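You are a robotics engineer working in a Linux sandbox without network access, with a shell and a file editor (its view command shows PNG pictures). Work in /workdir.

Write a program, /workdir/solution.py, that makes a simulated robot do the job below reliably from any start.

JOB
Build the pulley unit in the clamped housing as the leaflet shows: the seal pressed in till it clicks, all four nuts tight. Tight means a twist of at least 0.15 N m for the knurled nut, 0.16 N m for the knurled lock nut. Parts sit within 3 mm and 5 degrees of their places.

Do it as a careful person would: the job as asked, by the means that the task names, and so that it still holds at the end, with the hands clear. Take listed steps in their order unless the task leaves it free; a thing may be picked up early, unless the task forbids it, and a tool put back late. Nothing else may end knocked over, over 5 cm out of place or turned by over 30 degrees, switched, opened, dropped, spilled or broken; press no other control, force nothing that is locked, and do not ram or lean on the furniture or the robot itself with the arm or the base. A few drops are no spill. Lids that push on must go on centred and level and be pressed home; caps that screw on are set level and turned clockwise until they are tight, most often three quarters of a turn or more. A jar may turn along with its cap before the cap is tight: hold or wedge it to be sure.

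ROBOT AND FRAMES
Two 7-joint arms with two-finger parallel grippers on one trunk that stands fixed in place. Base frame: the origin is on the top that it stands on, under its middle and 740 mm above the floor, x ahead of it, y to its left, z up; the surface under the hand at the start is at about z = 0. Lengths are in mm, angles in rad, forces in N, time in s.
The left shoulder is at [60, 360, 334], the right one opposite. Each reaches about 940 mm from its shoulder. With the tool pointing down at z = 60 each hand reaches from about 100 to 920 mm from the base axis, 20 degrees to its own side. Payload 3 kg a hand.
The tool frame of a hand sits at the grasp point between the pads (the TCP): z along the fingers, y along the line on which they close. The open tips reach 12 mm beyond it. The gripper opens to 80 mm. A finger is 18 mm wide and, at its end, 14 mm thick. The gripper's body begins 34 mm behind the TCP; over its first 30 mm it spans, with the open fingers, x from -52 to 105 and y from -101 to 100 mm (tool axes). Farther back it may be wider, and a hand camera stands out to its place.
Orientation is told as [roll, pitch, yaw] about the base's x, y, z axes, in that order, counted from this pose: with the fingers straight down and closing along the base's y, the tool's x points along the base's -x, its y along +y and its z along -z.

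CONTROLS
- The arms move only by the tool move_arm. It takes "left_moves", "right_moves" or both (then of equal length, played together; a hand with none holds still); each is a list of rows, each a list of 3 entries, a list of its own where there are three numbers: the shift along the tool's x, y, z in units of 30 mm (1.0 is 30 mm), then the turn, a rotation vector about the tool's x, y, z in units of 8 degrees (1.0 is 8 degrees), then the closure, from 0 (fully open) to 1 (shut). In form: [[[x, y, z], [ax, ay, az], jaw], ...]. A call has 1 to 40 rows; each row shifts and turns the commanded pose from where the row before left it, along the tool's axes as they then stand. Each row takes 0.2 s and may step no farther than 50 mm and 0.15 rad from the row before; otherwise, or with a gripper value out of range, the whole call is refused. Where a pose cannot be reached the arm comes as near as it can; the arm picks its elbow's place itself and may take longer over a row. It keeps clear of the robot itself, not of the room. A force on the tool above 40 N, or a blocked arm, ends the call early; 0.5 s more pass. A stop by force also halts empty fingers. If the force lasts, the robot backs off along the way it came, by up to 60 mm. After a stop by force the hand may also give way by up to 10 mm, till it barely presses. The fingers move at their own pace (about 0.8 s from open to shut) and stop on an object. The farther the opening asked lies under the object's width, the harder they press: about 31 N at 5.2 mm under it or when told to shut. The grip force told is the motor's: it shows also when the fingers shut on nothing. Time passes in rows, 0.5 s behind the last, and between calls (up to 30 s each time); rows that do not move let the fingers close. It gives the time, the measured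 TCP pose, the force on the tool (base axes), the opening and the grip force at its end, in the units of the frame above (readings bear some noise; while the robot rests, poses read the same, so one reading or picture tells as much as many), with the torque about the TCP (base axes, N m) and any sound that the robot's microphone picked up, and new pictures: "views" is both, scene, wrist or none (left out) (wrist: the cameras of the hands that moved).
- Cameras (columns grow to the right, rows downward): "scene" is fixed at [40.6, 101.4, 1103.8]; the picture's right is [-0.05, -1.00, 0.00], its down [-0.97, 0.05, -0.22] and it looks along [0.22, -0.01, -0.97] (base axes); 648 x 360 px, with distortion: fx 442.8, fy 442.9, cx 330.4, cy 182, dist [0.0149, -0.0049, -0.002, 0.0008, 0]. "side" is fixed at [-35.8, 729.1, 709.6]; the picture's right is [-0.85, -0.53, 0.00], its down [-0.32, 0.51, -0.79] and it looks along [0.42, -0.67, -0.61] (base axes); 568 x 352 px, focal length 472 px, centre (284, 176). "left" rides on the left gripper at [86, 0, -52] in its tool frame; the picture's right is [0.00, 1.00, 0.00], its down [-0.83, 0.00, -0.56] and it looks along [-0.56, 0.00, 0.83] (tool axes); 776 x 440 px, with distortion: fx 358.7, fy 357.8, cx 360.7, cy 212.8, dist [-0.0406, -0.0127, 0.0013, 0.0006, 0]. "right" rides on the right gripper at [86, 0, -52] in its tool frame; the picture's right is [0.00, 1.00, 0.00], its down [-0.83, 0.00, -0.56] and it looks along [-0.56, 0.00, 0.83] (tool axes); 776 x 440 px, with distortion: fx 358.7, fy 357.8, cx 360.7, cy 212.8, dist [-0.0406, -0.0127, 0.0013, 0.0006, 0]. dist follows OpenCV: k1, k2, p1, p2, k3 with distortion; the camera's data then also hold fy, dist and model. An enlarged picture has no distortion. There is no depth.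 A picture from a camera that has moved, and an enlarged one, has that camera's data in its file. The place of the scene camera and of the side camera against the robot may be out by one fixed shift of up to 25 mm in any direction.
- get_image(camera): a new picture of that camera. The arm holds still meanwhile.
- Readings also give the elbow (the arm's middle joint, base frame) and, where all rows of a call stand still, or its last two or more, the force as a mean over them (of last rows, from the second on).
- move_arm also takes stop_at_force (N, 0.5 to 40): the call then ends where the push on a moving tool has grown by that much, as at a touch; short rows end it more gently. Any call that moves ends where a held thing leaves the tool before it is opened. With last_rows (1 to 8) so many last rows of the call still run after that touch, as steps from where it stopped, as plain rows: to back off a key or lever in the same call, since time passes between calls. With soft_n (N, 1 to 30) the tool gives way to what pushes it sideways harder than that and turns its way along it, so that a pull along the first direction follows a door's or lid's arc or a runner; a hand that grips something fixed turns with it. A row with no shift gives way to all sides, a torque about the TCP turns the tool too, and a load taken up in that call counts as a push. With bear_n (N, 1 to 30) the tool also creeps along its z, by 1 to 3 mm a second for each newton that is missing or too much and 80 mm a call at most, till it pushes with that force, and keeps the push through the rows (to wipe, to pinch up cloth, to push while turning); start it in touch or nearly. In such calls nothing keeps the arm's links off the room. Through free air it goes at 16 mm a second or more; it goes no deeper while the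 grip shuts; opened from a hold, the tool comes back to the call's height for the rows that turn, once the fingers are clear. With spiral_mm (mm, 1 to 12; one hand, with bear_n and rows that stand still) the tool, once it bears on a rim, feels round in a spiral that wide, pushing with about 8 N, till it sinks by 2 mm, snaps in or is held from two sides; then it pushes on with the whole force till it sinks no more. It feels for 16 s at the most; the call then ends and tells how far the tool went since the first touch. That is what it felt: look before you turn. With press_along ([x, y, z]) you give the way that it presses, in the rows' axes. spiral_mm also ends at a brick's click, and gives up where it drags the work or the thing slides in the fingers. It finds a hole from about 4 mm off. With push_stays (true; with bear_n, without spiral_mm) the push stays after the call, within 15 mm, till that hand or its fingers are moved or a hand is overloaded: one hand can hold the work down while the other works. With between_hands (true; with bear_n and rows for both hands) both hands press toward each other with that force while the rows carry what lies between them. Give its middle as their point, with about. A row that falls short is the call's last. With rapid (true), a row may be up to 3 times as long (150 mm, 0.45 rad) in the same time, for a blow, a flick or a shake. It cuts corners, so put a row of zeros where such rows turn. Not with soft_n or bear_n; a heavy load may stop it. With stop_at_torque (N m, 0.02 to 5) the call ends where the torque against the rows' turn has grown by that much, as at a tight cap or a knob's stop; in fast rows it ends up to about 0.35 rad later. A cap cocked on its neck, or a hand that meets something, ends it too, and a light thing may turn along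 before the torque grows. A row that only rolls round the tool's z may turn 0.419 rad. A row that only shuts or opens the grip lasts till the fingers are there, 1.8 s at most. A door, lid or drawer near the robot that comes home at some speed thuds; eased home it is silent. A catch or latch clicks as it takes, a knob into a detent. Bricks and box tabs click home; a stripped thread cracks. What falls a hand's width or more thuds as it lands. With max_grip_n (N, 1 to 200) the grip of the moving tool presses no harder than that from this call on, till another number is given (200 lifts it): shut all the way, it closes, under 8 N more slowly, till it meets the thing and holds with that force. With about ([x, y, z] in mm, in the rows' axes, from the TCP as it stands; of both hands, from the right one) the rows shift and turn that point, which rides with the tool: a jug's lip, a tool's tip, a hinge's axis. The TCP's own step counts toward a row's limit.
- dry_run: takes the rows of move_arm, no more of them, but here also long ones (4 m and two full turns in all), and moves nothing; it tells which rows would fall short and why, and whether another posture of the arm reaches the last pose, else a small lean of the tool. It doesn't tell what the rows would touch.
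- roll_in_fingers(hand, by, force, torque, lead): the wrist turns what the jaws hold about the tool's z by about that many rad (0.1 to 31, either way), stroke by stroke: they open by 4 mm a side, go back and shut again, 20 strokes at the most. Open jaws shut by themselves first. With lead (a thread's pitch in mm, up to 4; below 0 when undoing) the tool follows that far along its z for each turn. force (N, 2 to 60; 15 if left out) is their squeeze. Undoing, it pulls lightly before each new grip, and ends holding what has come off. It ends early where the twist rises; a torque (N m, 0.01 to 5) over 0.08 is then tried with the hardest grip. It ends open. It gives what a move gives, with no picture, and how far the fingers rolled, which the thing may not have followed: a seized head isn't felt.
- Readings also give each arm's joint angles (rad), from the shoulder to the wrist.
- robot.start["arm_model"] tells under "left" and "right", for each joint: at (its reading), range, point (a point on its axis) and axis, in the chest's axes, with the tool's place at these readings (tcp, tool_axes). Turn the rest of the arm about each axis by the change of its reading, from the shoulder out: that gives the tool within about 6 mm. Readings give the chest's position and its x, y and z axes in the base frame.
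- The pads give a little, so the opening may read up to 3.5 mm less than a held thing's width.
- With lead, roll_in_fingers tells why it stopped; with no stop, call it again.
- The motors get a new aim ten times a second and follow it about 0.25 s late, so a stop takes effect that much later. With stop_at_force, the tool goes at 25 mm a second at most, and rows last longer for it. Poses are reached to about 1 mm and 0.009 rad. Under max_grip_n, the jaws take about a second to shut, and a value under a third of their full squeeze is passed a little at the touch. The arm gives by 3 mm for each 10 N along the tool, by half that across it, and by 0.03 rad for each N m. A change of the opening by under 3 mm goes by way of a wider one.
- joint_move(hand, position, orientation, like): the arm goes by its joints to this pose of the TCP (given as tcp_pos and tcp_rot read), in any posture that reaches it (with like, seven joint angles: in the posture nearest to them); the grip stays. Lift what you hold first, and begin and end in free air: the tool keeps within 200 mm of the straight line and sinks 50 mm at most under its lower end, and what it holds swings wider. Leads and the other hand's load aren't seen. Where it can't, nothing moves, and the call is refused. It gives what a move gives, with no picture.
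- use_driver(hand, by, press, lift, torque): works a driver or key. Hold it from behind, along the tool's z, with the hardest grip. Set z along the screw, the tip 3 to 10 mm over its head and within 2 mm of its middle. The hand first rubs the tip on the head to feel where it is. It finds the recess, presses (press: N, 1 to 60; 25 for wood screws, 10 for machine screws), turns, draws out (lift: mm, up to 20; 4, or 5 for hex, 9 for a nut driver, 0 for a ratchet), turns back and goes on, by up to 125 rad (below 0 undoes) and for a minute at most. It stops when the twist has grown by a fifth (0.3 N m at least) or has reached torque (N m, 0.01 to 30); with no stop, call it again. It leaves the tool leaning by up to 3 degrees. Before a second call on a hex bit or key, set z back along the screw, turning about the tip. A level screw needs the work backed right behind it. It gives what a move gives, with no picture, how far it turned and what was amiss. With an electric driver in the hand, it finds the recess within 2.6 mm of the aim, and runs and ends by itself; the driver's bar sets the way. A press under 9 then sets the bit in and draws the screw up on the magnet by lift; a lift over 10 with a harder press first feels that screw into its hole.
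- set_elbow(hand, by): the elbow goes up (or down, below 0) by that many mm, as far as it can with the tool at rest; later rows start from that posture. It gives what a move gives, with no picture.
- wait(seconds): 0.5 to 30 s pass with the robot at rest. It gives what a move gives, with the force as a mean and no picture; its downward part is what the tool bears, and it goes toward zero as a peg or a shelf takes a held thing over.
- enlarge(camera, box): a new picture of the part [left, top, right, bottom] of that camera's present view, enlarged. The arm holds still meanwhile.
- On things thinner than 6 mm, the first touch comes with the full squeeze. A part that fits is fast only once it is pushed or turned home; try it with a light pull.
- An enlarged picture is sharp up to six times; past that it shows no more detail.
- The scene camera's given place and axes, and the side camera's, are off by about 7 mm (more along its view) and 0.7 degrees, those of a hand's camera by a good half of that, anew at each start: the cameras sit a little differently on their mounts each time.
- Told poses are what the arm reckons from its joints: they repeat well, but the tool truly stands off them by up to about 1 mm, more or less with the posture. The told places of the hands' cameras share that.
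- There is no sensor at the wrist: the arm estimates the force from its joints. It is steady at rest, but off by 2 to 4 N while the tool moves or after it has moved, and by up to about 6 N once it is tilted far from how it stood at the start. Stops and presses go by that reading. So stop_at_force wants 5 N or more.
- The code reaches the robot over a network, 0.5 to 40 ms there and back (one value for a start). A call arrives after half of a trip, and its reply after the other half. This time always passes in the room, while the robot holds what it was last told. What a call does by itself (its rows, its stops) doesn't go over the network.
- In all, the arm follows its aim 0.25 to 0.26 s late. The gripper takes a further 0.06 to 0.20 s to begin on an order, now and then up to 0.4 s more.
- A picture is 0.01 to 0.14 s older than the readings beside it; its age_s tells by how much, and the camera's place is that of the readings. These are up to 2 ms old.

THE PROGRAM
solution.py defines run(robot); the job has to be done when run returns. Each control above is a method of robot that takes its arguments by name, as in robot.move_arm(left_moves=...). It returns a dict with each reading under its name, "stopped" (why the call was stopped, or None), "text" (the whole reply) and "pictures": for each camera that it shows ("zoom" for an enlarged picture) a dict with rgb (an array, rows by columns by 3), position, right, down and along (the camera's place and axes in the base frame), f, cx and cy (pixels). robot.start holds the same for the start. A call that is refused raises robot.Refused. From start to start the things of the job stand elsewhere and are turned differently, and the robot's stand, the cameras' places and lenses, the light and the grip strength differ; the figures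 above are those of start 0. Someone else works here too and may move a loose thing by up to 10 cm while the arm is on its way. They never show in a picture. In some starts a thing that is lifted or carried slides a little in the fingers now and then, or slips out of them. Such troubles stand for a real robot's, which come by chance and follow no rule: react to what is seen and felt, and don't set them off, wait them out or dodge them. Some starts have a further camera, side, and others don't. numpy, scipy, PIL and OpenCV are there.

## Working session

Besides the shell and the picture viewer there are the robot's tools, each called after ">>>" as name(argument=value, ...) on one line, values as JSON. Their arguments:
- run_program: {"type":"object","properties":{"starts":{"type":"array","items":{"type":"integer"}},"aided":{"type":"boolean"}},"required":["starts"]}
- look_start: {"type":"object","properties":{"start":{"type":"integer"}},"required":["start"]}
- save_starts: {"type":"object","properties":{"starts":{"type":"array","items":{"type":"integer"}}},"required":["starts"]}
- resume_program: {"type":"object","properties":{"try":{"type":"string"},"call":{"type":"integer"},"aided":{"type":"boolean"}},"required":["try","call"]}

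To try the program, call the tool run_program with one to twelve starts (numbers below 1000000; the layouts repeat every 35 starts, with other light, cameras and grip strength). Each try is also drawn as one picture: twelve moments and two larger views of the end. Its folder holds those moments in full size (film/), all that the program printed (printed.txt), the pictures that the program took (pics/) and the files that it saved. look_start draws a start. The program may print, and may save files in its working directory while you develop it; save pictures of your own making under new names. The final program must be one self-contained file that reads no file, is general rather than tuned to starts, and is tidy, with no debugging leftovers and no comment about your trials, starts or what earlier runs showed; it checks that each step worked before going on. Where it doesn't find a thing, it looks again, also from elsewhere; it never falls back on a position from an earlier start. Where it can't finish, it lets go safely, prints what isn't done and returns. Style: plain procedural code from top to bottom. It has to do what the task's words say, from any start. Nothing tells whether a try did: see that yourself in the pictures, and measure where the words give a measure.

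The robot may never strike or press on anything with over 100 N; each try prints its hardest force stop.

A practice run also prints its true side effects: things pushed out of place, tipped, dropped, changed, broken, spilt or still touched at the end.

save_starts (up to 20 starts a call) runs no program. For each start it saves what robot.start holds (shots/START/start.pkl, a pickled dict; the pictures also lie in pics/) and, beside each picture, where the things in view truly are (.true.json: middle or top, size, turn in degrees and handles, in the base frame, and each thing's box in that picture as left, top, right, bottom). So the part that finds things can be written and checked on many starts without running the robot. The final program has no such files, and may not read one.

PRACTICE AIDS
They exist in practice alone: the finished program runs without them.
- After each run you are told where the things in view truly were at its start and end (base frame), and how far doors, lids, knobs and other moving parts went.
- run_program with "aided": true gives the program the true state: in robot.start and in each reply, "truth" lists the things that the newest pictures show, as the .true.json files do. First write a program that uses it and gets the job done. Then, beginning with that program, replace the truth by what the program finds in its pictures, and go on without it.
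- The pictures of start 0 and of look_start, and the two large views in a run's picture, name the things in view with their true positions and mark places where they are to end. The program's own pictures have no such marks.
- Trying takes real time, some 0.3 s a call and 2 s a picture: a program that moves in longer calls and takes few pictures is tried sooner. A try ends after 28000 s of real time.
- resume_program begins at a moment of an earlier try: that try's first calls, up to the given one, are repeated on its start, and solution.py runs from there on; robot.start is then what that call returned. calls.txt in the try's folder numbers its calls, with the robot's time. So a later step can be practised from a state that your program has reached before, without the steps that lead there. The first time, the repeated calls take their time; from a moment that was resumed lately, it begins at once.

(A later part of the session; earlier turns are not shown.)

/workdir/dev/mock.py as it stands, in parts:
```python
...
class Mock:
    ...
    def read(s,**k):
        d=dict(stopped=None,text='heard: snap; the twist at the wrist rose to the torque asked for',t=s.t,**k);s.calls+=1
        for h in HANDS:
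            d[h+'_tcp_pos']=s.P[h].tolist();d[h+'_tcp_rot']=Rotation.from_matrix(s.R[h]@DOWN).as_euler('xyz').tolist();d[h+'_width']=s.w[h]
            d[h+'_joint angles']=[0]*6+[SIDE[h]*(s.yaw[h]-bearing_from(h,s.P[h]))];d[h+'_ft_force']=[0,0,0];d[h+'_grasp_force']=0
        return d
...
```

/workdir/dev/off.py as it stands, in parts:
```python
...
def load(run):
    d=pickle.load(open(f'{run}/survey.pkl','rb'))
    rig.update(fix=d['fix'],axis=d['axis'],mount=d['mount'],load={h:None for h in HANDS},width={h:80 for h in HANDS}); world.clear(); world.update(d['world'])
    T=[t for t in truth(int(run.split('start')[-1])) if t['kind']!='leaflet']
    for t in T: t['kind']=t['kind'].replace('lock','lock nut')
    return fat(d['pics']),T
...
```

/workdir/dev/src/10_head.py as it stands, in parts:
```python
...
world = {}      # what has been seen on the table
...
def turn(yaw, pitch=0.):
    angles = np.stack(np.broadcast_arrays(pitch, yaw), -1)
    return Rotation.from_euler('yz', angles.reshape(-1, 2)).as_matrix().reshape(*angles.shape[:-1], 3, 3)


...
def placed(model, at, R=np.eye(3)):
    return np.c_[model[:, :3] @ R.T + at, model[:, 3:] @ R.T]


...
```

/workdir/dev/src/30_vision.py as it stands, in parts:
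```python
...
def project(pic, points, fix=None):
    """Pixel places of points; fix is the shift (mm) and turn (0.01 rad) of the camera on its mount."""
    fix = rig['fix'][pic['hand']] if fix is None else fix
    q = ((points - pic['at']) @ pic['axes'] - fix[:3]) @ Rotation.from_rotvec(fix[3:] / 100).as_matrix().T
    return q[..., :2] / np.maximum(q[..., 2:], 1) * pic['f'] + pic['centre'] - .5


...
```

```bash
cd /workdir; cat dev/src/50_grasp.py dev/src/60_build.py; cat dev/dbg.py dev/mk.sh dev/show.sh dev/last.sh
```

```text
# ---------------------------------------------------------------- picking up and holding

def opening(kind):
    return min(SIZE[kind][0] + 16, 80)


def approach(grip):
    """The stances on the way to a grip: one to look from, and one just above it."""
    return [backed(lifted(grip, 22), 68), lifted(grip, 22), grip]


def grips(hand, part):
    """The stances in which a hand can grip a part, each with its cost."""
    ahead = bearing_from(hand, part['at'])
    yaw, pitch = (a.ravel() for a in np.meshgrid(ahead + np.arange(*YAW_RANGE[hand], .1), np.arange(-4, 11) * .075))
    z = SIZE[part['kind']][2] + 12 * (np.cos(pitch) - 1) + 9 * np.sin(abs(pitch))
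    stances = np.c_[part['at'] + z[:, None] * UP, yaw, pitch]
    stances = stances[arm_shape(hand, np.array([approach(s) for s in stances]))[1].all(1)]
    found = []
    for s in stances:
        room = clearance(hand, between(approach(s), 12, 1), opening(part['kind']), part).min()
        reach = np.linalg.norm(s[:2] - SHOULDER[hand][:2])
        if room > -1:
            found.append((40 * abs(s[4]) + 2 * abs(s[3] - ahead) + max(reach - 400, 0) / 25
                          - np.interp(room, [-1, 4, 20], [-25, 0, 8]), hand, part, s))
    return found


def plan_grasp(kind):
    """The easiest grip on any part of a kind that the arm can really reach."""
    options = [option for part in world['parts'] if part['kind'] == kind for hand in HANDS
               for option in grips(hand, part)]
    for _ in range(25):
        if not options:
            break
        cost, hand, part, grip = min(options, key=lambda option: option[0])
        make_way_for(hand)
        if reachable(hand, route(hand, approach(grip)[0]) + approach(grip)):
            log('grasp', kind, hand, grip, cost, clearance(hand, grip[None], opening(kind), part))
            return hand, part, grip
        options = [o for o in options if o[1] != hand or o[2] is not part or np.abs(o[3] - grip)[3:] @ [1, 4] > .45]
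    return None


def holds(hand):
    """Whether the fingers are still shut on the part."""
    load = rig['load'][hand]
    return bool(load) and abs(rig['read'][hand + '_width'] - SIZE[load['kind']][0] + 1.5) < 3.5


def let_go(hand, width):
    set_jaws(hand, width)
    rig['load'][hand] = None


def pick(hand, part, grip):
    """Grips a part and lifts it off the table; tells whether it is held."""
    kind, rig['width'][hand] = part['kind'], 80
    if not travel(hand, approach(grip)[0]) or not locate(hand, part):
        return False
    grip[:2], rig['width'][hand] = part['at'][:2], opening(kind)
    if not (move(hand, backed(approach(grip)[1], 25))['stopped']
            or move(hand, approach(grip)[1], pace=5, stop_at_force=10)['stopped']
            or move(hand, grip, pace=5, stop_at_force=10)['stopped']):
        set_jaws(hand, 0)
        at, R = pose(hand)
        rig['load'][hand] = {'kind': kind, 'at': R.T @ (part['at'] - at), 'axes': R.T @ turn(part['yaw'])}
        if holds(hand):
            world['parts'] = [other for other in world['parts'] if other is not part]
            move(hand, approach(grip)[1], pace=10)
            return True
        let_go(hand, opening(kind))
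    move(hand, *approach(grip)[1::-1], pace=20)
    return False


def fetch(kind):
    """Picks up a part of a kind, looking over the table again where that fails; gives the hand that holds it."""
    for _ in range(5):
        plan = plan_grasp(kind)
        if plan and pick(*plan):
            return plan[0]
        find_parts(overview())
    raise Trouble(f'the {kind} cannot be found or picked up')


def inspect_load(hand):
    """Measures how the part sits between the fingers; tells whether it is seen there."""
    load, (at, R) = rig['load'][hand], pose(hand)
    model = MODEL[load['kind']]
    pic = shoot(hand, placed(model, at + R @ load['at'], R @ load['axes'])[:, :3], 35)
    pivot = min(SIZE[load['kind']][1:]) * UP

    def seat(x):
        """The part's place and axes in the tool's frame after a shift, a lean and a spin."""
        axes = turn(0, x[3] / 100) @ load['axes'] @ turn(x[4] / 100)
        return load['at'] + (load['axes'] - axes) @ pivot + x[:3], axes

    guesses, tilt = [], np.arctan2(load['axes'][0, 2], -load['axes'][2, 2])
    for lean in np.arange(min(tilt, 0) - .2, max(tilt, 0) + .21, .02 if load['kind'] == 'shaft' else .05) * 100:
        origin, axes = seat([0, 0, 0, lean, 0])
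        seen = {**pic, 'at': (R.T @ (pic['at'] - at) - origin) @ axes, 'axes': axes.T @ R.T @ pic['axes']}
        for z in np.arange(-6, 3.1, 1.5):
            score, shift, _ = search([seen], model, z * UP, 6, .3)
            guesses.append((score, [*axes @ shift, lean, 0]))
    score, guess = max(guesses)
    x, share = fit([pic], lambda x: (placed(placed(model, *seat(x)), at, R), None), guess,
                   [1, 1, 1, 3, 2 if load['kind'] == 'cover' else .001], (10, 8, 6, 4, 3, 2, 2))
    log('in hand', load['kind'], score, x, share, 'y', seat(x)[0][1])
    draw(pic, placed(placed(model, *seat(x)), at, R), '#hand.jpg')
    if score > .3:
        load['at'], load['axes'] = seat(x)
    return score > .3


def holding_stance(hand, place, yaw):
    """The stance near a yaw in which the held part stands upright on a place, a cover's holes toward the studs."""
    load = rig['load'][hand]
    s = np.array([0, 0, 0, yaw, np.arctan2(load['axes'][0, 2], -load['axes'][2, 2])])
    if load['kind'] == 'cover':
        ear = tool_axes(s) @ load['axes'][:, 0]
        s[3] -= nearest(np.arctan2(ear[1], ear[0]), 0, 2 * np.pi / 3)
    s[:3] = place - tool_axes(s) @ load['at']
    return s


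# ---------------------------------------------------------------- building

def carry(hand, place, height, depth):
    """Brings the held part to a height over a place, turned so that it can go down; tells whether it is still held."""
    ahead = bearing_from(hand, place)
    ends = np.array([holding_stance(hand, place + depth * UP, ahead + yaw) for yaw in np.arange(*YAW_RANGE[hand], .2)])
    costs = abs(ends[:, 3] - ahead) - np.minimum(clearance(hand, ends), 10).round()
    for end in ends[costs.argsort()[:10]]:
        if reachable(hand, route(hand, lifted(end, height - depth)) + [end]):
            travel(hand, lifted(end, height - depth))
            log('carry', end, clearance(hand, end[None]))
            return holds(hand) and inspect_load(hand)
    raise Trouble('the arm cannot bring the part over the housing')


def lower(hand, place, heights):
    """Lowers the held part's underside along an upright line, feeling round where it catches."""
    for z in heights:
        goal = holding_stance(hand, place + z * UP, stance(hand)[3])
        if move(hand, goal, pace=5, twist=.03, stop_at_force=10)['stopped'] and holds(hand) and z == heights[-1]:
            if stance(hand)[2] > goal[2] + 2.5:
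                play(hand, [row(hand)] * 2, bear_n=8, spiral_mm=4, press_along=downward(hand))
            break


def withdraw(hand):
    move(hand, raised(hand, stance(hand), 195), pace=25)


def height_seen(hand, kind, spot, heights):
    """Looks down on a spot of the housing: at which of the heights does a part's underside seem to be, and how surely?"""
    place, yaw = rig['axis'][hand] + spot, stance(hand)[3]
    rig['width'][hand] = 80
    move(hand, raised(hand, np.r_[place + turn(yaw) @ [30, 0, 200], yaw, 0], 0), rest=2)
    model = MODEL[kind][MODEL[kind][:, 2] > SIZE[kind][1] - 30]
    pic = shoot(hand, np.vstack([model[:, :3] + place + z * UP for z in (heights[0], heights[-1])]))
    scores = [search([pic], model, place + z * UP, 1.5, .25)[0] for z in heights]
    z = heights[np.argmax(scores)]
    log('height', kind, z, max(scores), [int(100 * s) for s in scores[::2]])
    draw(pic, placed(model, search([pic], model, place + z * UP, 1.5, .25)[1]), '#seat.jpg')
    return z, max(scores)


def seat_shaft():
    hand = fetch('shaft')
    axis = rig['axis'][hand]
    carry(hand, axis, 130, 60)
    lower(hand, axis, (130, 32))
    move(hand, holding_stance(hand, axis + 9 * UP, stance(hand)[3]), pace=1.5, stop_at_force=7)
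    move(hand, np.r_[axis * 0 + stance(hand)[:3], stance(hand)[3:] - [1.3, 0]], twist=.04, bear_n=6,
         press_along=downward(hand))
    let_go(hand, 45)
    withdraw(hand)
    height_seen(hand, 'shaft', 0, np.arange(4, 30))
    world['left']['shaft'] -= 1


def thread_on(kind, seat):
    hand = fetch(kind)
    axis = rig['axis'][hand]
    carry(hand, axis, 175, 140)
    over = stance(hand)[2] - 175
    lower(hand, axis, (175, 163, max(126.5 - over, seat + 1)))
    let_go(hand, opening(kind))
    withdraw(hand)
    height_seen(hand, kind, 0, np.arange(seat - 6, 150))
    world['left'][kind] -= 1
    return hand


def tighten(hand, kind, spot, middle, tops):
    """Screws a nut down in strokes about a middle yaw, till the wrist feels it tight."""
    place, wide, sweep = rig['axis'][hand] + spot, SIZE[kind][0] + 7, .75
    stroke = ([row(hand, width=0), row(hand)] + [row(hand, sweep / 2)] * 4 + [row(hand), row(hand, width=wide)]
              + [row(hand, -sweep / 2)] * 4 + [row(hand)])
    travel(hand, np.r_[place + 195 * UP, middle + sweep, 0])
    move(hand, np.r_[place + (tops[0] + 20) * UP, middle + sweep, 0], pace=20)
    move(hand, np.r_[place + tops[0] * UP, middle + sweep, 0], pace=5, stop_at_force=10)
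    for z in tops:
        play(hand, rows_through(hand, [np.r_[place + z * UP, middle + sweep, 0]], 10, .13) + stroke * 3)
    act('roll_in_fingers', hand=hand, by=1, force=30, torque=.19, lead=1)
    rig['width'][hand] = wide
    withdraw(hand)


def fit_nut(angle, stud):
    hand = fetch('nut')
    place = rig['axis'][hand] + stud
    carry(hand, place, 175, 101.5)
    lower(hand, place, (175, 116, 101.5))
    let_go(hand, 27)
    withdraw(hand)
    height_seen(hand, 'nut', stud, np.arange(88, 116, .5))
    world['left']['nut'] -= 1
    hand = next(h for h in (hand, *HANDS) if wrist_yaws(h, place, [angle], .8))
    make_way_for(hand)
    tighten(hand, 'nut', stud, wrist_yaws(hand, place, [angle], .8)[0], np.linspace(115, 111.5, 9))
    height_seen(hand, 'nut', stud, np.arange(88, 116, .5))


def press_seal(hand):
    axis = rig['axis'][hand]
    s = np.array([0, 0, 0, bearing_from(hand, axis), .78])
    s[:3] = axis - tool_axes(s) @ [-9, 0, 12]
    rig['width'][hand] = 33
    travel(hand, lifted(s, 190))
    move(hand, lifted(s, 150), pace=15)
    move(hand, lifted(s, 120), pace=5, stop_at_force=10)
    move(hand, lifted(s, 103), pace=1.5, stop_at_force=20)
    withdraw(hand)
    height_seen(hand, 'seal', 0, np.arange(94, 115, .5))


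def run(robot):
    wake(robot)
    try:
        survey()
        seat_shaft()
        for kind, seat in (('bearing', 36.5), ('spacer', 51.5), ('bearing', 67.5), ('cover', 83)):
            thread_on(kind, seat)
        for angle, stud in zip(STUD_ANGLES, STUDS):
            fit_nut(angle, stud)
        press_seal(thread_on('seal', 102))
        thread_on('sleeve', 82.5)
        thread_on('pulley', 118.5)
        hand = thread_on('lock nut', 144)
        tighten(hand, 'lock nut', 0, bearing_from(hand, rig['axis'][hand]), np.linspace(160, 154, 9))
        height_seen(hand, 'lock nut', 0, np.arange(130, 160, .5))
    except Trouble as trouble:
        print('Not done:', trouble)
    for hand in HANDS:
        park(hand)


import pickle,builtins
_log=open('log.txt','w')
def log(*a):
    print(*[np.round(v,2).tolist() if isinstance(v,(np.ndarray,float,np.floating)) else v for v in a],file=_log,flush=True)
_act=act
_n=[0]
def act(control,**k):
    r=_act(control,**k);_n[0]+=1
    if control not in('enlarge','get_image'):
        h=k.get('hand') or ('left' if 'left_moves' in k else 'right');d=rig['read']
        extra=[l for l in r.get('text','').split('\n') if not l.startswith(('left_','right_','chest','t:','stops so','left joints','right joints'))]
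        log(f"    #{_n[0]} {d['t']:.0f} {control[:4]} {h[0]} {stance(h).round(2).tolist()} F{d[h+'_ft_force']} w{d[h+'_width']}/{d[h+'_grasp_force']}",*extra)
    else: log(f'    #{_n[0]} pic')
    return r
def draw(pic,E,name,fix=None,k=1):
    im=cv2.resize(pic['rgb'][:,:,::-1],None,fx=k,fy=k,interpolation=cv2.INTER_CUBIC)
    for u,v in project(pic,E[:,:3],fix):
        if abs(u)+abs(v)<1e4: cv2.circle(im,(int(((u+.5)*k-.5)*16),int(((v+.5)*k-.5)*16)),14,(0,255,0),-1,cv2.LINE_AA,4)
    if name: cv2.imwrite(name.replace('#',f'{_n[0]:04d}_'),im)
    return im
def slim(pics): return [{k:(cv2.imencode('.png',v)[1] if k=='rgb' else v) for k,v in p.items() if k!='soft'} for p in pics]
def keep(views): pickle.dump(dict(pics=slim(sum(views,[])),fix=rig['fix'],axis=rig['axis'],world=world,mount=rig['mount']),open('survey.pkl','wb'))
#!/bin/bash
cat /workdir/dev/src/*.py /workdir/dev/dbg.py - > /workdir/solution.py
#!/bin/bash
# show.sh run-dir : log without the routine moves
grep -vE '^    #[0-9]+ pic$|^part |^cal |^fixtures' $1/log.txt | grep -vE '^    #.*/[0-9.]+$' | sed -E 's/, /,/g' | cut -c1-${2:-170}; cat $1/printed.txt
#!/bin/bash
D=$(ls -d /workdir/runs/* | tail -1); echo $D; cat $D/log.txt $D/printed.txt
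```

```bash
cd /workdir; ls runs | tail -20; ls runs/023_start43 | head -80; dev/show.sh runs/023_start43 200 | head -150
```

```text
019_start38
020_start36
020_start37
020_start39
020_start40
020_start41
020_start42
020_start44
020_start45
020_start47
020_start49
020_start52
020_start57
021_start38
021_start43
021_start46
022_start35
023_start36
023_start43
023_start46
0066_loc.jpg
0073_hand.jpg
0081_seat.jpg
0084_loc.jpg
0091_hand.jpg
0098_seat.jpg
0100_loc.jpg
0107_hand.jpg
0114_seat.jpg
0116_loc.jpg
0123_hand.jpg
0130_seat.jpg
0132_loc.jpg
0139_hand.jpg
0146_seat.jpg
0149_loc.jpg
0156_hand.jpg
0163_seat.jpg
0179_seat.jpg
0181_loc.jpg
0188_hand.jpg
0195_seat.jpg
0211_seat.jpg
0213_loc.jpg
0220_hand.jpg
0227_seat.jpg
0244_seat.jpg
0247_loc.jpg
0254_hand.jpg
0261_seat.jpg
0268_seat.jpg
0270_loc.jpg
0321_loc.jpg
0328_hand.jpg
0335_seat.jpg
0337_loc.jpg
0344_hand.jpg
0351_seat.jpg
0353_loc.jpg
0360_hand.jpg
0367_seat.jpg
0383_seat.jpg
calls.txt
film
film.png
log.txt
pics
printed.txt
solution.py
survey.pkl
grasp shaft right [281.25,220.75,118.0,1.21,0.0] 0.86 [123.3]
locate shaft 0.65 [279.23,221.29,-0.01,0.0] 0.56 [-2.02,0.54,-0.01]
carry [314.5,-75.5,178.1,0.94,-0.0] [53.2]
in hand shaft 0.38 [5.16,0.64,4.8,-8.31,-0.0] 0.53 y 0.91
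height shaft 11 0.52 [17,16,37,46,51,46,11,8,15,15,15,17,17]
grasp bearing left [324.75,94.75,17.0,-0.79,0.0] -8.0 [22.47]
locate bearing 0.88 [323.65,94.16,-0.06,0.0] 0.63 [-1.1,-0.59,-0.06]
carry [313.5,-76.48,157.0,-1.14,0.01] [32.11]
in hand bearing 0.84 [-0.43,-0.82,0.93,0.07,-0.0] 0.94 y -0.64
height bearing 33.5 0.46 [42,46,46,43,39,35,34,34,33,31,29,27,25,25,23,23,24,20,19,18,18,17,18,16,14,15,14,12,11,9,8,9,10,10,10,9,6,6,3,6,6,5,4,5,5,4,7,5,9,10,10,9,8,7,6,6,7,4,1,0]
grasp spacer left [443.25,246.25,18.0,-0.29,0.0] -8.0 [43.62]
locate spacer 0.86 [442.83,245.29,-0.01,0.0] 0.82 [-0.42,-0.96,-0.01]
carry [314.2,-76.58,158.3,-1.14,0.0] [33.45]
in hand spacer 0.81 [-0.78,-0.47,0.52,0.06,0.0] 0.94 y -0.9
height spacer 50.5 0.55 [49,52,53,54,53,49,43,34,36,38,38,38,38,35,28,19,12,4,0,0,0,0,1,5,9,9,11,14,17,17,17,17,17,15,13,12,10,8,6,4,6,9,10,13,11,13,12,9,9,3,2,2,-2]
grasp bearing left [534.75,223.75,17.0,-0.58,0.0] -3.64 [20.37]
locate bearing 0.89 [534.34,223.56,-0.07,0.0] 0.65 [-0.41,-0.19,-0.07]
carry [313.81,-76.17,156.7,-1.14,0.0] [31.84]
in hand bearing 0.82 [-1.09,-0.81,0.5,0.03,0.0] 0.93 y -1.04
height bearing 65.5 0.64 [51,62,64,62,50,45,44,42,40,29,26,26,24,23,21,17,17,16,16,14,13,13,12,10,8,8,8,9,8,7,6,5,5,7,7,4,5,2,2,3,3,0,0,0,-2]
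grasp cover left [209.25,-224.75,27.0,-1.32,0.0] 0.14 [25.33]
locate cover 0.7 [209.84,-225.23,-0.08,-99.99] 0.69 [0.59,-0.48,-0.08]
carry [314.08,-75.86,167.5,-0.32,-0.0] [42.62]
in hand cover 0.52 [0.49,0.25,0.19,-0.1,-0.19] 0.59 y -0.35
height cover 82 0.59 [34,46,58,55,42,33,31,27,25,19,16,14,12,11,10,9,9,8,6,4,3,4,3,2,2,2,3,2,1,3,5,5,6,6,3,1,-1]
grasp nut right [428.25,-250.25,15.0,0.29,0.0] -8.0 [27.57]
locate nut 0.78 [426.43,-252.13,-0.0,0.0] 0.23 [-1.82,-1.88,-0.0]
carry [364.07,-75.15,116.9,0.65,0.0] [14.97]
in hand nut 0.8 [-2.42,0.74,1.42,0.19,-0.0] 0.94 y 0.42
height nut 102.0 0.85 [32,32,34,39,45,54,55,64,73,79,81,83,84,84,85,83,83,83,74,55,36,22,16,15,13,13,10,8]
    #176 383 roll r [364.5,-76.1,111.0,0.59,-0.0] F[-0.7,-1.9,1.4] w30.1/0.0 fingers rolled: 0.035 strokes: 2 stopped: the twist at the wrist rose to the torque asked for
height nut 98.5 0.9 [62,74,81,84,86,87,88,88,89,89,88,88,79,58,43,29,20,15,12,10,9,8,9,9,9,6,5,4]
grasp nut right [494.25,-467.75,15.0,-0.24,0.0] -6.1 [45.0]
locate nut 0.79 [494.95,-467.67,0.0,-0.0] 0.81 [0.7,0.08,0.0]
carry [289.63,-32.03,115.5,1.46,0.0] [15.33]
in hand nut 0.95 [-1.78,0.54,1.36,0.26,-0.0] 0.96 y 0.94
height nut 99.5 0.98 [33,33,34,37,48,53,64,77,96,96,98,98,98,98,97,97,96,90,68,52,40,27,21,20,20,20,20,21]
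    #208 528 roll r [289.4,-32.0,111.1,2.47,0.0] F[1.4,-0.9,1.8] w31.0/0.0 fingers rolled: 0.367 strokes: 2 stopped: the twist at the wrist rose to the torque asked for
height nut 97.0 0.91 [77,81,83,84,86,86,86,86,89,90,88,85,80,51,37,34,28,25,23,22,19,19,18,16,12,11,11,10]
grasp nut right [320.25,-266.75,15.64,0.64,0.08] -4.4 [22.52]
locate nut 0.9 [321.15,-267.39,0.0,-0.0] 0.29 [0.9,-0.64,0.0]
carry [289.25,-118.9,117.8,3.31,0.08] [10.47]
in hand nut 0.78 [-0.11,-0.31,-0.07,2.57,-0.0] 0.63 y -0.47
height nut 102.5 0.86 [44,41,32,40,41,46,63,67,77,78,82,85,85,85,85,85,84,62,38,30,19,15,12,11,12,10,12,10]
    #241 677 roll l [289.4,-119.7,112.1,-2.34,-0.0] F[-1.1,0.5,-1.4] w30.1/0.1 fingers rolled: 0.995 strokes: 1
height nut 96.0 0.93 [53,61,81,86,89,90,92,92,93,92,90,89,87,74,58,38,35,26,26,23,16,11,16,15,15,12,10,8]
grasp seal right [405.75,-365.75,15.0,-0.02,0.0] -8.0 [23.0]
locate seal 0.84 [408.38,-365.55,-0.0,0.0] 0.33 [2.63,0.2,-0.0]
carry [314.75,-75.55,155.2,0.94,0.0] [30.32]
in hand seal 0.77 [-2.18,0.32,1.56,0.18,0.0] 0.81 y 0.82
height seal 102 0.59 [42,46,54,58,57,54,46,38,35,34,29,28,28,26,26,25,24,20,20,16,14,13,13,8,8,6,7]
    #265 720 move r [315.8,-73.8,125.2,0.84,0.79] F[0.2,-1.5,3.8] w32.6/0.0 heard: snap stopped in row 12 (right hand): the force on the tool changed by as much as was asked; the commanded pose now li
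height seal 100.5 0.59 [42,43,44,46,51,56,57,58,56,57,57,55,53,51,48,44,40,36,34,33,32]
grasp sleeve right [317.25,-356.75,37.21,0.01,0.15] -2.0 [76.14]
locate sleeve 0.84 [319.9,-356.77,-0.0,0.0] 0.46 [2.65,-0.02,-0.0]
    #273 731 move r [320.5,-356.5,54.6,0.01,0.15] F[-0.5,-1.8,1.0] w47.0/0.1 right hand out of reach,approached as far as the arm can: row 2 (row 2: the arm would meet the robot's body; short by 5.0 m
grasp sleeve right [315.75,-356.75,37.71,0.01,0.22] 1.0 [74.52]
locate sleeve 0.82 [320.08,-356.79,-0.01,0.0] 0.51 [4.33,-0.04,-0.01]
carry [314.18,-75.64,177.7,0.94,0.23] [51.94]
in hand sleeve 0.72 [-2.35,0.85,1.61,0.42,-0.0] 0.82 y 0.93
height sleeve 84.5 0.56 [48,51,50,54,55,50,49,50,49,39,33,25,22,21,18,19,18,15,14,19,18,16,11,5,-1,-3,-2,-2,0,3,2,0,-4,-6,-8,-8,-1]
grasp pulley right [143.25,90.25,15.0,1.39,0.0] -5.68 [52.78]
locate pulley 0.95 [142.35,89.68,-0.02,0.0] 0.55 [-0.9,-0.57,-0.02]
carry [314.59,-75.37,154.9,0.94,-0.0] [30.04]
in hand pulley 0.67 [-0.85,0.34,1.2,0.09,-0.0] 0.66 y 0.6
height pulley 118.5 0.77 [42,55,76,77,56,39,31,20,20,12,11,9,9,8,3,3,1,0,5]
grasp lock nut right [399.75,-457.25,15.0,-0.28,0.0] -8.0 [81.42]
locate lock nut 0.82 [400.53,-459.41,-0.01,0.0] 0.56 [0.78,-2.16,-0.01]
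carry [314.31,-74.88,155.3,0.94,0.0] [30.44]
in hand lock nut 0.81 [-1.37,1.02,1.47,-0.02,-0.0] 0.9 y 0.76
    #363 838 move r [314.5,-76.3,163.0,0.94,0.0] F[-0.4,-1.5,2.6] w30.4/42.2 stopped in row 5 (right hand): the force on the tool changed by as much as was asked; the commanded pose now lies on the ro
height lock nut 147 0.79 [25,31,42,61,78,74]
    #379 944 move r [314.1,-75.2,153.5,1.58,0.0] F[-0.1,-1.7,0.4] w38.7/0.1 heard: pop
    #380 957 roll r [314.6,-75.0,153.5,1.4,0.0] F[0.3,-1.2,-0.5] w48.6/0.1 fingers rolled: 0.192 strokes: 2 stopped: the twist at the wrist rose to the torque asked for
height lock nut 138.5 0.86 [29,36,39,40,44,63,75,82,85,84,79,69,56,46,37,24,20,21,22,22,22,22,18,12,11,12,10,7,3,2]
```

View /workdir/start0/pics/000_scene.png

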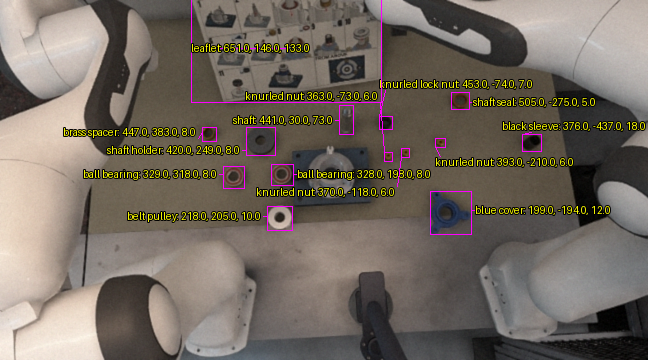

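```bash
cd /workdir; ls -t tmp | head -60; ls pics | head; tail -30 runs/023_start43/log.txt | cut -c1-220; tail -30 runs/023_start43/calls.txt | cut -c1-200
```

```text
t.png
s.png
m0
m1
a.py
housings.pkl
b.py
cand52.pkl
cand57.pkl
cand47.pkl
cand49.pkl
cand44.pkl
cand45.pkl
cand41.pkl
cand42.pkl
cand39.pkl
cand40.pkl
cand36.pkl
cand37.pkl
m.png
b.png
a.png
t4.py
t3.py
t2.py
t.py
m27.png
m18.png
m9.png
m0.png
    #359 834 move r [316.2, -75.3, 190.3, 0.94, -0.0] F[-0.1, 0.0, 1.8] w30.4/42.2
carry [314.31, -74.88, 155.3, 0.94, 0.0] [30.44]
    #360 pic
in hand lock nut 0.81 [-1.37, 1.02, 1.47, -0.02, -0.0] 0.9 y 0.76
    #361 835 move r [313.8, -75.7, 192.1, 0.94, 0.0] F[0.5, -0.9, 0.5] w30.4/41.7
    #362 836 move r [314.5, -76.5, 179.6, 0.94, 0.0] F[-0.2, -1.3, 1.4] w30.4/41.6
    #363 838 move r [314.5, -76.3, 163.0, 0.94, 0.0] F[-0.4, -1.5, 2.6] w30.4/42.2 stopped in row 5 (right hand): the force on the tool changed by as much as was asked; the commanded pose now lies on the row's line, as f
    #364 839 move r [314.5, -76.3, 162.9, 0.94, 0.0] F[0.1, -0.4, 2.0] w48.3/0.0
    #365 840 move r [315.2, -76.2, 195.2, 0.94, 0.0] F[0.4, -0.9, 0.4] w48.3/0.1
    #366 841 move r [331.0, -51.0, 200.0, 0.94, 0.0] F[-0.7, -0.7, 0.3] w80.0/0.0
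    #367 pic
height lock nut 147 0.79 [25, 31, 42, 61, 78, 74]
    #368 844 move r [314.3, -76.3, 194.9, 1.59, -0.0] F[1.0, 0.8, 1.5] w38.7/0.0
    #369 845 move r [314.5, -75.7, 180.5, 1.6, 0.0] F[0.3, -0.6, 1.5] w38.7/0.2
    #370 846 move r [314.1, -74.4, 159.6, 1.6, 0.0] F[0.4, -0.5, 3.2] w38.7/0.2
    #371 857 move r [314.3, -75.3, 160.0, 1.59, 0.0] F[0.3, -0.8, 0.9] w38.7/0.1
    #372 868 move r [314.1, -75.7, 159.0, 1.6, 0.0] F[0.0, -0.3, 1.1] w39.4/0.0
    #373 879 move r [314.4, -75.1, 158.9, 1.59, -0.0] F[1.0, -1.2, 1.2] w39.4/0.0
    #374 890 move r [314.6, -75.7, 157.3, 1.6, 0.0] F[0.0, -1.2, 1.0] w39.0/0.0
    #375 901 move r [314.4, -75.3, 157.3, 1.59, -0.01] F[0.6, -0.9, 1.0] w39.0/0.0
    #376 912 move r [313.8, -75.9, 156.2, 1.59, 0.0] F[-0.7, -1.0, 0.8] w39.4/0.0
    #377 923 move r [314.0, -75.0, 155.9, 1.6, 0.0] F[1.0, -1.8, 0.0] w39.0/0.1
    #378 934 move r [314.4, -75.6, 155.0, 1.59, 0.0] F[0.7, -0.5, 0.9] w39.4/0.1
    #379 944 move r [314.1, -75.2, 153.5, 1.58, 0.0] F[-0.1, -1.7, 0.4] w38.7/0.1 heard: pop
    #380 957 roll r [314.6, -75.0, 153.5, 1.4, 0.0] F[0.3, -1.2, -0.5] w48.6/0.1 fingers rolled: 0.192 strokes: 2 stopped: the twist at the wrist rose to the torque asked for
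    #381 958 move r [314.4, -75.0, 195.3, 1.4, 0.0] F[0.9, -1.2, 0.4] w38.7/0.1
    #382 959 move r [319.6, -45.5, 199.9, 1.39, 0.0] F[0.0, -2.4, 0.8] w80.0/0.0
    #383 pic
height lock nut 138.5 0.86 [29, 36, 39, 40, 44, 63, 75, 82, 85, 84, 79, 69, 56, 46, 37, 24, 20, 21, 22, 22, 22, 22, 18, 12, 11, 12, 10, 7, 3, 2]
    #384 964 move r [470.5, -520.6, 327.5, 1.57, 0.0] F[-0.2, -1.2, 1.2] w80.0/0.1
380 826.4 s move_arm
381 827.7 s move_arm
382 829.0 s move_arm
383 829.1 s dry_run
384 833.9 s move_arm
385 833.9 s enlarge
386 835.0 s move_arm
387 836.3 s move_arm
388 838.0 s move_arm
389 839.1 s move_arm
390 840.2 s move_arm
391 841.3 s move_arm
392 841.3 s enlarge
393 843.9 s move_arm
394 844.8 s move_arm
395 846.5 s move_arm
396 857.4 s move_arm
397 868.0 s move_arm
398 878.9 s move_arm
399 890.0 s move_arm
400 901.0 s move_arm
401 911.6 s move_arm
402 922.7 s move_arm
403 933.9 s move_arm
404 944.4 s move_arm
405 956.6 s roll_in_fingers
406 957.8 s move_arm
407 958.9 s move_arm
408 958.9 s enlarge
409 963.6 s move_arm
```

```bash
cd /workdir; cat dev/off.py dev/truth.py dev/mock.py dev/mock_stubs.py; ls shots | wc -l; cat shots/12/pics/*scene*.true.json | head -60
```

```text
import glob,pickle,sys,time
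sys.path.insert(0,'/workdir/dev')
for f in sorted(glob.glob('/workdir/dev/src/*.py')): exec(compile(open(f).read(),f,'exec'))
from truth import truth
def log(*a): print(*[np.round(v,2).tolist() if isinstance(v,(np.ndarray,float,np.floating)) else v for v in a])
def fat(pics):
    for p in pics:
        p['rgb']=cv2.imdecode(p['rgb'],1); p['soft']=cv2.GaussianBlur(np.sqrt(p['rgb'].astype(np.float32)+4)*16,(0,0),.8)
    return pics
def load(run):
    d=pickle.load(open(f'{run}/survey.pkl','rb'))
    rig.update(fix=d['fix'],axis=d['axis'],mount=d['mount'],load={h:None for h in HANDS},width={h:80 for h in HANDS}); world.clear(); world.update(d['world'])
    T=[t for t in truth(int(run.split('start')[-1])) if t['kind']!='leaflet']
    for t in T: t['kind']=t['kind'].replace('lock','lock nut')
    return fat(d['pics']),T
def draw(pic,E,name=None,fix=None,k=1):
    im=cv2.resize(pic['rgb'][:,:,::-1],None,fx=k,fy=k,interpolation=cv2.INTER_CUBIC)
    for u,v in project(pic,E[:,:3],fix):
        if abs(u)+abs(v)<1e4: cv2.circle(im,(int(((u+.5)*k-.5)*16),int(((v+.5)*k-.5)*16)),14,(0,255,0),-1,cv2.LINE_AA,4)
    if name: cv2.imwrite(name,im)
    return im
import json,glob,numpy as np
KIND={'shaft':'shaft','ball bearing':'bearing','brass spacer':'spacer','blue cover':'cover','black sleeve':'sleeve','belt pulley':'pulley','knurled nut':'nut','shaft seal':'seal','knurled lock nut':'lock','leaflet':'leaflet','shaft holder':'holder'}
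def truth(s):
    out={}
    for f in glob.glob(f'/workdir/shots/{s%35}/pics/*.true.json'):
        for t in json.load(open(f))['things']:
            out[(t['name'],tuple(t['centre']))]=t
    return [dict(kind=KIND.get(t['name'],t['name']),c=np.array(t['centre']),yaw=t['yaw'],tilt=t.get('tilt'),size=t['size']) for t in out.values()]
# kinematic stand-in for the robot: finds crashes and checks the planner. usage: mock.py layouts...
exec(open('/workdir/dev/off.py').read())
import truth as TT
draw=lambda *a,**k:None;keep=lambda v:0
class Mock:
    class Refused(Exception): pass
    def __init__(s):
        s.start=pickle.load(open('/workdir/shots/0/start.pkl','rb'));s.t=0;s.calls=0;s.minroom=(99,)
        s.P={h:np.array(s.start[h+'_tcp_pos']) for h in HANDS};s.R={h:DOWN.copy() for h in HANDS};s.w={h:80 for h in HANDS};s.yaw={h:0 for h in HANDS}
    def read(s,**k):
        d=dict(stopped=None,text='heard: snap; the twist at the wrist rose to the torque asked for',t=s.t,**k);s.calls+=1
        for h in HANDS:
            d[h+'_tcp_pos']=s.P[h].tolist();d[h+'_tcp_rot']=Rotation.from_matrix(s.R[h]@DOWN).as_euler('xyz').tolist();d[h+'_width']=s.w[h]
            d[h+'_joint angles']=[0]*6+[SIDE[h]*(s.yaw[h]-bearing_from(h,s.P[h]))];d[h+'_ft_force']=[0,0,0];d[h+'_grasp_force']=0
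        return d
    def move_arm(s,**k):
        for h in HANDS:
            rows=k.get(h+'_moves',[]);assert len(rows)<=40
            for a,b,c in rows:
                b=np.radians(8)*np.array(b);assert np.linalg.norm(a)*30<=50 and 0<=c<=1,(a,c)
                assert np.linalg.norm(b)<=.15 or (np.linalg.norm(a)==0 and not b[:2].any() and abs(b[2])<=.419),b
                s.P[h]=s.P[h]+s.R[h]@a*30;s.R[h]=s.R[h]@Rotation.from_rotvec(b).as_matrix();s.t+=.2
                e=Rotation.from_matrix(s.R[h]@DOWN).as_euler('xyz');s.yaw[h]=nearest(e[2],s.yaw[h]);s.w[h]=80*(1-c) if c<1 else SIZE[s.kind][0]-1
                rel=SIDE[h]*(s.yaw[h]-bearing_from(h,s.P[h]))
                if not -3.65<rel<2.08: s.minroom=(-99,'wrist',h,s.P[h].round(),round(rel,2))
                if 'housing' in world and np.linalg.norm((s.P[h]-world['housing'])[:2])>75 and s.P[h][2]<300:
                    near=min(world['parts'],key=lambda p:np.linalg.norm((p['at']-s.P[h])[:2]),default=None)
                    r=clearance(h,np.r_[s.P[h],s.yaw[h],e[1]][None],s.w[h],near if near and near['kind']==s.kind else None)[0]
                    if r<s.minroom[0]: s.minroom=(round(float(r),1),s.kind,h,s.P[h].round().tolist())
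        return s.read()
    def dry_run(s,**k): return dict(text='')
    def roll_in_fingers(s,**k): return s.read()
    def wait(s,**k): return s.read()
    def enlarge(s,camera,box):
        m=rig['mount'][camera];A=s.R[camera]@m['axes'];k=776/(box[2]-box[0]);assert 0<=box[0]<box[2]<=776 and 0<=box[1]<box[3]<=440,box
        return s.read(pictures={'zoom':dict(rgb=np.random.randint(90,110,(440,776,3),np.uint8),position=s.P[camera]+s.R[camera]@m['at'],right=A[:,0],down=A[:,1],along=A[:,2],f=m['f']*k,cx=(m['centre'][0]-box[0])*k,cy=(m['centre'][1]-box[1])*k)})
HY={}
def layout(n):
    T=TT.truth(n);L=[t for t in T if t['kind']=='leaflet'][0];y0=np.radians(L['yaw']+90);world['leaflet']=[L['c']*FLAT+turn(y0)@[-96,0,0],y0]
    ho=[t for t in T if t['kind']=='holder'];H=pickle.load(open('/workdir/tmp/housings.pkl','rb'))[n]
    world['housing']=np.r_[H,0.];rig['axis']={h:world['housing'] for h in HANDS};world['parts']=[]
    for t in T:
        k=t['kind'].replace('lock','lock nut')
        if k in SIZE:
            p=dict(kind=k,at=t['c']*FLAT,yaw=np.radians(t['yaw']),lying=k=='shaft' and t['c'][2]<50)
            if k=='cover': p['at']=p['at']+turn(p['yaw'])@COVER_OFF;p['yaw']+=COVER_YAW
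            world['parts'].append(p)
COVER_OFF=np.array([0,-12.,0]);COVER_YAW=np.pi/2
exec(open('/workdir/dev/mock_stubs.py').read())
for n in map(int,sys.argv[1:]):
    robot=Mock();robot.kind='shaft';notes=[];t0=time.time()
    def log(*a):
        if a[0]=='grasp' and (abs(a[3][4])>.01 or a[5][0]<6): notes.append(f'{a[1][:3]} p{a[3][4]:.2f} r{a[5][0]:.0f}')
    survey=lambda:layout(n)
    run(robot);print(n,f'{robot.t:.0f}s',robot.calls,robot.minroom,*notes,f'cpu{time.time()-t0:.0f}',flush=True)
import os
FULL=os.environ.get('FULL')
_locate,_inspect,_height,_fetch=locate,inspect_load,height_seen,fetch
def locate(hand,part):
    if FULL: _locate(hand,dict(part))
    return True
def inspect_load(hand):
    if FULL: _inspect(hand)
    return True
def height_seen(hand,kind,spot,heights):
    global search
    S=search
    if not FULL: search=lambda pics,m,c,*a,**k:(.5,c,0)
    _height(hand,kind,spot,heights);search=S
    return heights[0],.8
def fetch(kind):
    rig['robot'].kind=kind;return _fetch(kind)
def find_parts(v): pass
40
{"time_s": 0.0, "things": [{"name": "shaft", "centre": [413.0, 287.0, 14.0], "size": [32.0, 32.0, 146.0], "yaw": -36.0, "tilt": 92, "foot_top_z": [-10.0, 39.0], "box": [166, 175, 230, 196]}, {"name": "ball bearing", "centre": [161.0, 16.0, 8.0], "size": [52.0, 52.0, 15.0], "yaw": 7.0, "tilt": 0, "foot_top_z": [0.0, 15.0], "box": [339, 234, 363, 258]}, {"name": "ball bearing", "centre": [469.0, 394.0, 8.0], "size": [52.0, 52.0, 15.0], "yaw": -34.0, "tilt": 0, "foot_top_z": [0.0, 15.0], "box": [133, 168, 159, 191]}, {"name": "brass spacer", "centre": [411.0, 82.0, 8.0], "size": [33.0, 33.0, 16.0], "yaw": -85.0, "tilt": 0, "foot_top_z": [0.0, 16.0], "box": [277, 147, 292, 163]}, {"name": "blue cover", "centre": [350.0, -166.0, 12.0], "size": [107.0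, 96.0, 24.0], "yaw": -22.0, "tilt": 0, "foot_top_z": [0.0, 24.0], "box": [373, 119, 416, 164]}, {"name": "black sleeve", "centre": [458.0, -221.0, 18.0], "size": [31.0, 31.0, 36.0], "yaw": 124.0, "tilt": 0, "foot_top_z": [0.0, 36.0], "box": [391, 82, 406, 101]}, {"name": "belt pulley", "centre": [340.0, 361.0, 10.0], "size": [58.0, 58.0, 20.0], "yaw": 164.0, "tilt": 0, "foot_top_z": [0.0, 20.0], "box": [162, 213, 191, 240]}, {"name": "knurled nut", "centre": [221.0, -391.0, 6.0], "size": [20.0, 20.0, 12.0], "yaw": -142.0, "tilt": 0, "foot_top_z": [0.0, 12.0], "box": [501, 153, 511, 163]}, {"name": "knurled nut", "centre": [483.0, -21.0, 6.0], "size": [20.0, 20.0, 12.0], "yaw": 147.0, "tilt": 0, "foot_top_z": [0.0, 12.0], "box": [311, 107, 320, 117]}, {"name": "knurled nut", "centre": [178.0, -183.0, 6.0], "size": [20.0, 20.0, 12.0], "yaw": -46.0, "tilt": 0, "foot_top_z": [0.0, 12.0], "box": [426, 202, 435, 212]}, {"name": "shaft seal", "centre": [431.0, -44.0, 5.0], "size": [42.0, 42.0, 10.0], "yaw": -87.0, "tilt": 0, "foot_top_z": [0.0, 10.0], "box": [323, 120, 341, 138]}, {"name": "knurled lock nut", "centre": [459.0, -338.0, 7.0], "size": [32.0, 32.0, 14.0], "yaw": -173.0, "tilt": 0, "foot_top_z": [0.0, 14.0], "box": [436, 68, 450, 83]}, {"name": "leaflet", "centre": [625.0, 38.0, 133.0], "size": [420.0, 193.0, 265.0], "yaw": -86.0, "tilt": 0, "foot_top_z": [0.0, 265.0], "box": [140, -3, 367, 139]}, {"name": "shaft holder", "centre": [300.0, 199.0, 8.0], "size": [72.0, 72.0, 16.0], "yaw": -76.0, "tilt": 0, "foot_top_z": [0.0, 16.0], "box": [235, 201, 268, 234]}]}
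```

```bash
cd /workdir; ls runs; ls runs/00*/ | head -60; cat > tmp/l.py <<'E'
exec(open('/workdir/dev/off.py').read())
pics,T=load('runs/023_start43')
c,y=world['leaflet']
P=placed(np.array([[145,211,258,0,0,1],[145,-211,258,0,0,1],[0,211,0,0,0,1],[0,-211,0,0,0,1.]]),c,turn(y))[:,:3]
acc=np.zeros((900,1270,3));n=np.zeros((900,1270,1))
for p in pics:
    uv=project(p,P)
    d=((P-p['at'])@p['axes'])[:,2]
    if d.min()<30: continue
    W=cv2.getPerspectiveTransform(np.float32(uv),np.float32([[0,0],[1270,0],[0,900],[1270,900]]))
    im=cv2.warpPerspective(p['rgb'].astype(np.float32),W,(1270,900),borderValue=(np.nan,)*3)
    ok=np.isfinite(im).all(2,keepdims=True)&(n==0)
    acc+=np.where(ok,im,0);n+=ok
cv2.imwrite('tmp/t.png',(acc/np.maximum(n,1))[:,:,::-1])
E
python tmp/l.py
```

```text
003_start3
004_start12
005_start12
006_start12
007_start4
008_start8
009_start8
010_start8
011_start8
012_start8
013_start8
014_start8
015_start8
016_start22
017_start0
018_start0
019_start35
019_start38
020_start36
020_start37
020_start39
020_start40
020_start41
020_start42
020_start44
020_start45
020_start47
020_start49
020_start52
020_start57
021_start38
021_start43
021_start46
022_start35
023_start36
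023_start43
023_start46
runs/003_start3/:
calls.txt
film
film.png
pics
printed.txt
solution.py

runs/004_start12/:
calls.txt
film
film.png
pics
printed.txt
solution.py

runs/005_start12/:
calls.txt
film
film.png
pics
printed.txt
solution.py

runs/006_start12/:
calls.txt
film
film.png
pics
printed.txt
solution.py

runs/007_start4/:
calls.txt
film
film.png
pics
printed.txt
solution.py

runs/008_start8/:
calls.txt
film
film.png
pics
printed.txt
shaft.png
solution.py

runs/009_start8/:
bearing0_hand.png
bearing0_loc.png
bearing1_hand.png
bearing1_loc.png
calls.txt
film
film.png
pics
printed.txt
solution.py[ WARN:0@2.242] global loadsave.cpp:1063 imwrite_ Unsupported depth image for selected encoder is fallbacked to CV_8U.
```

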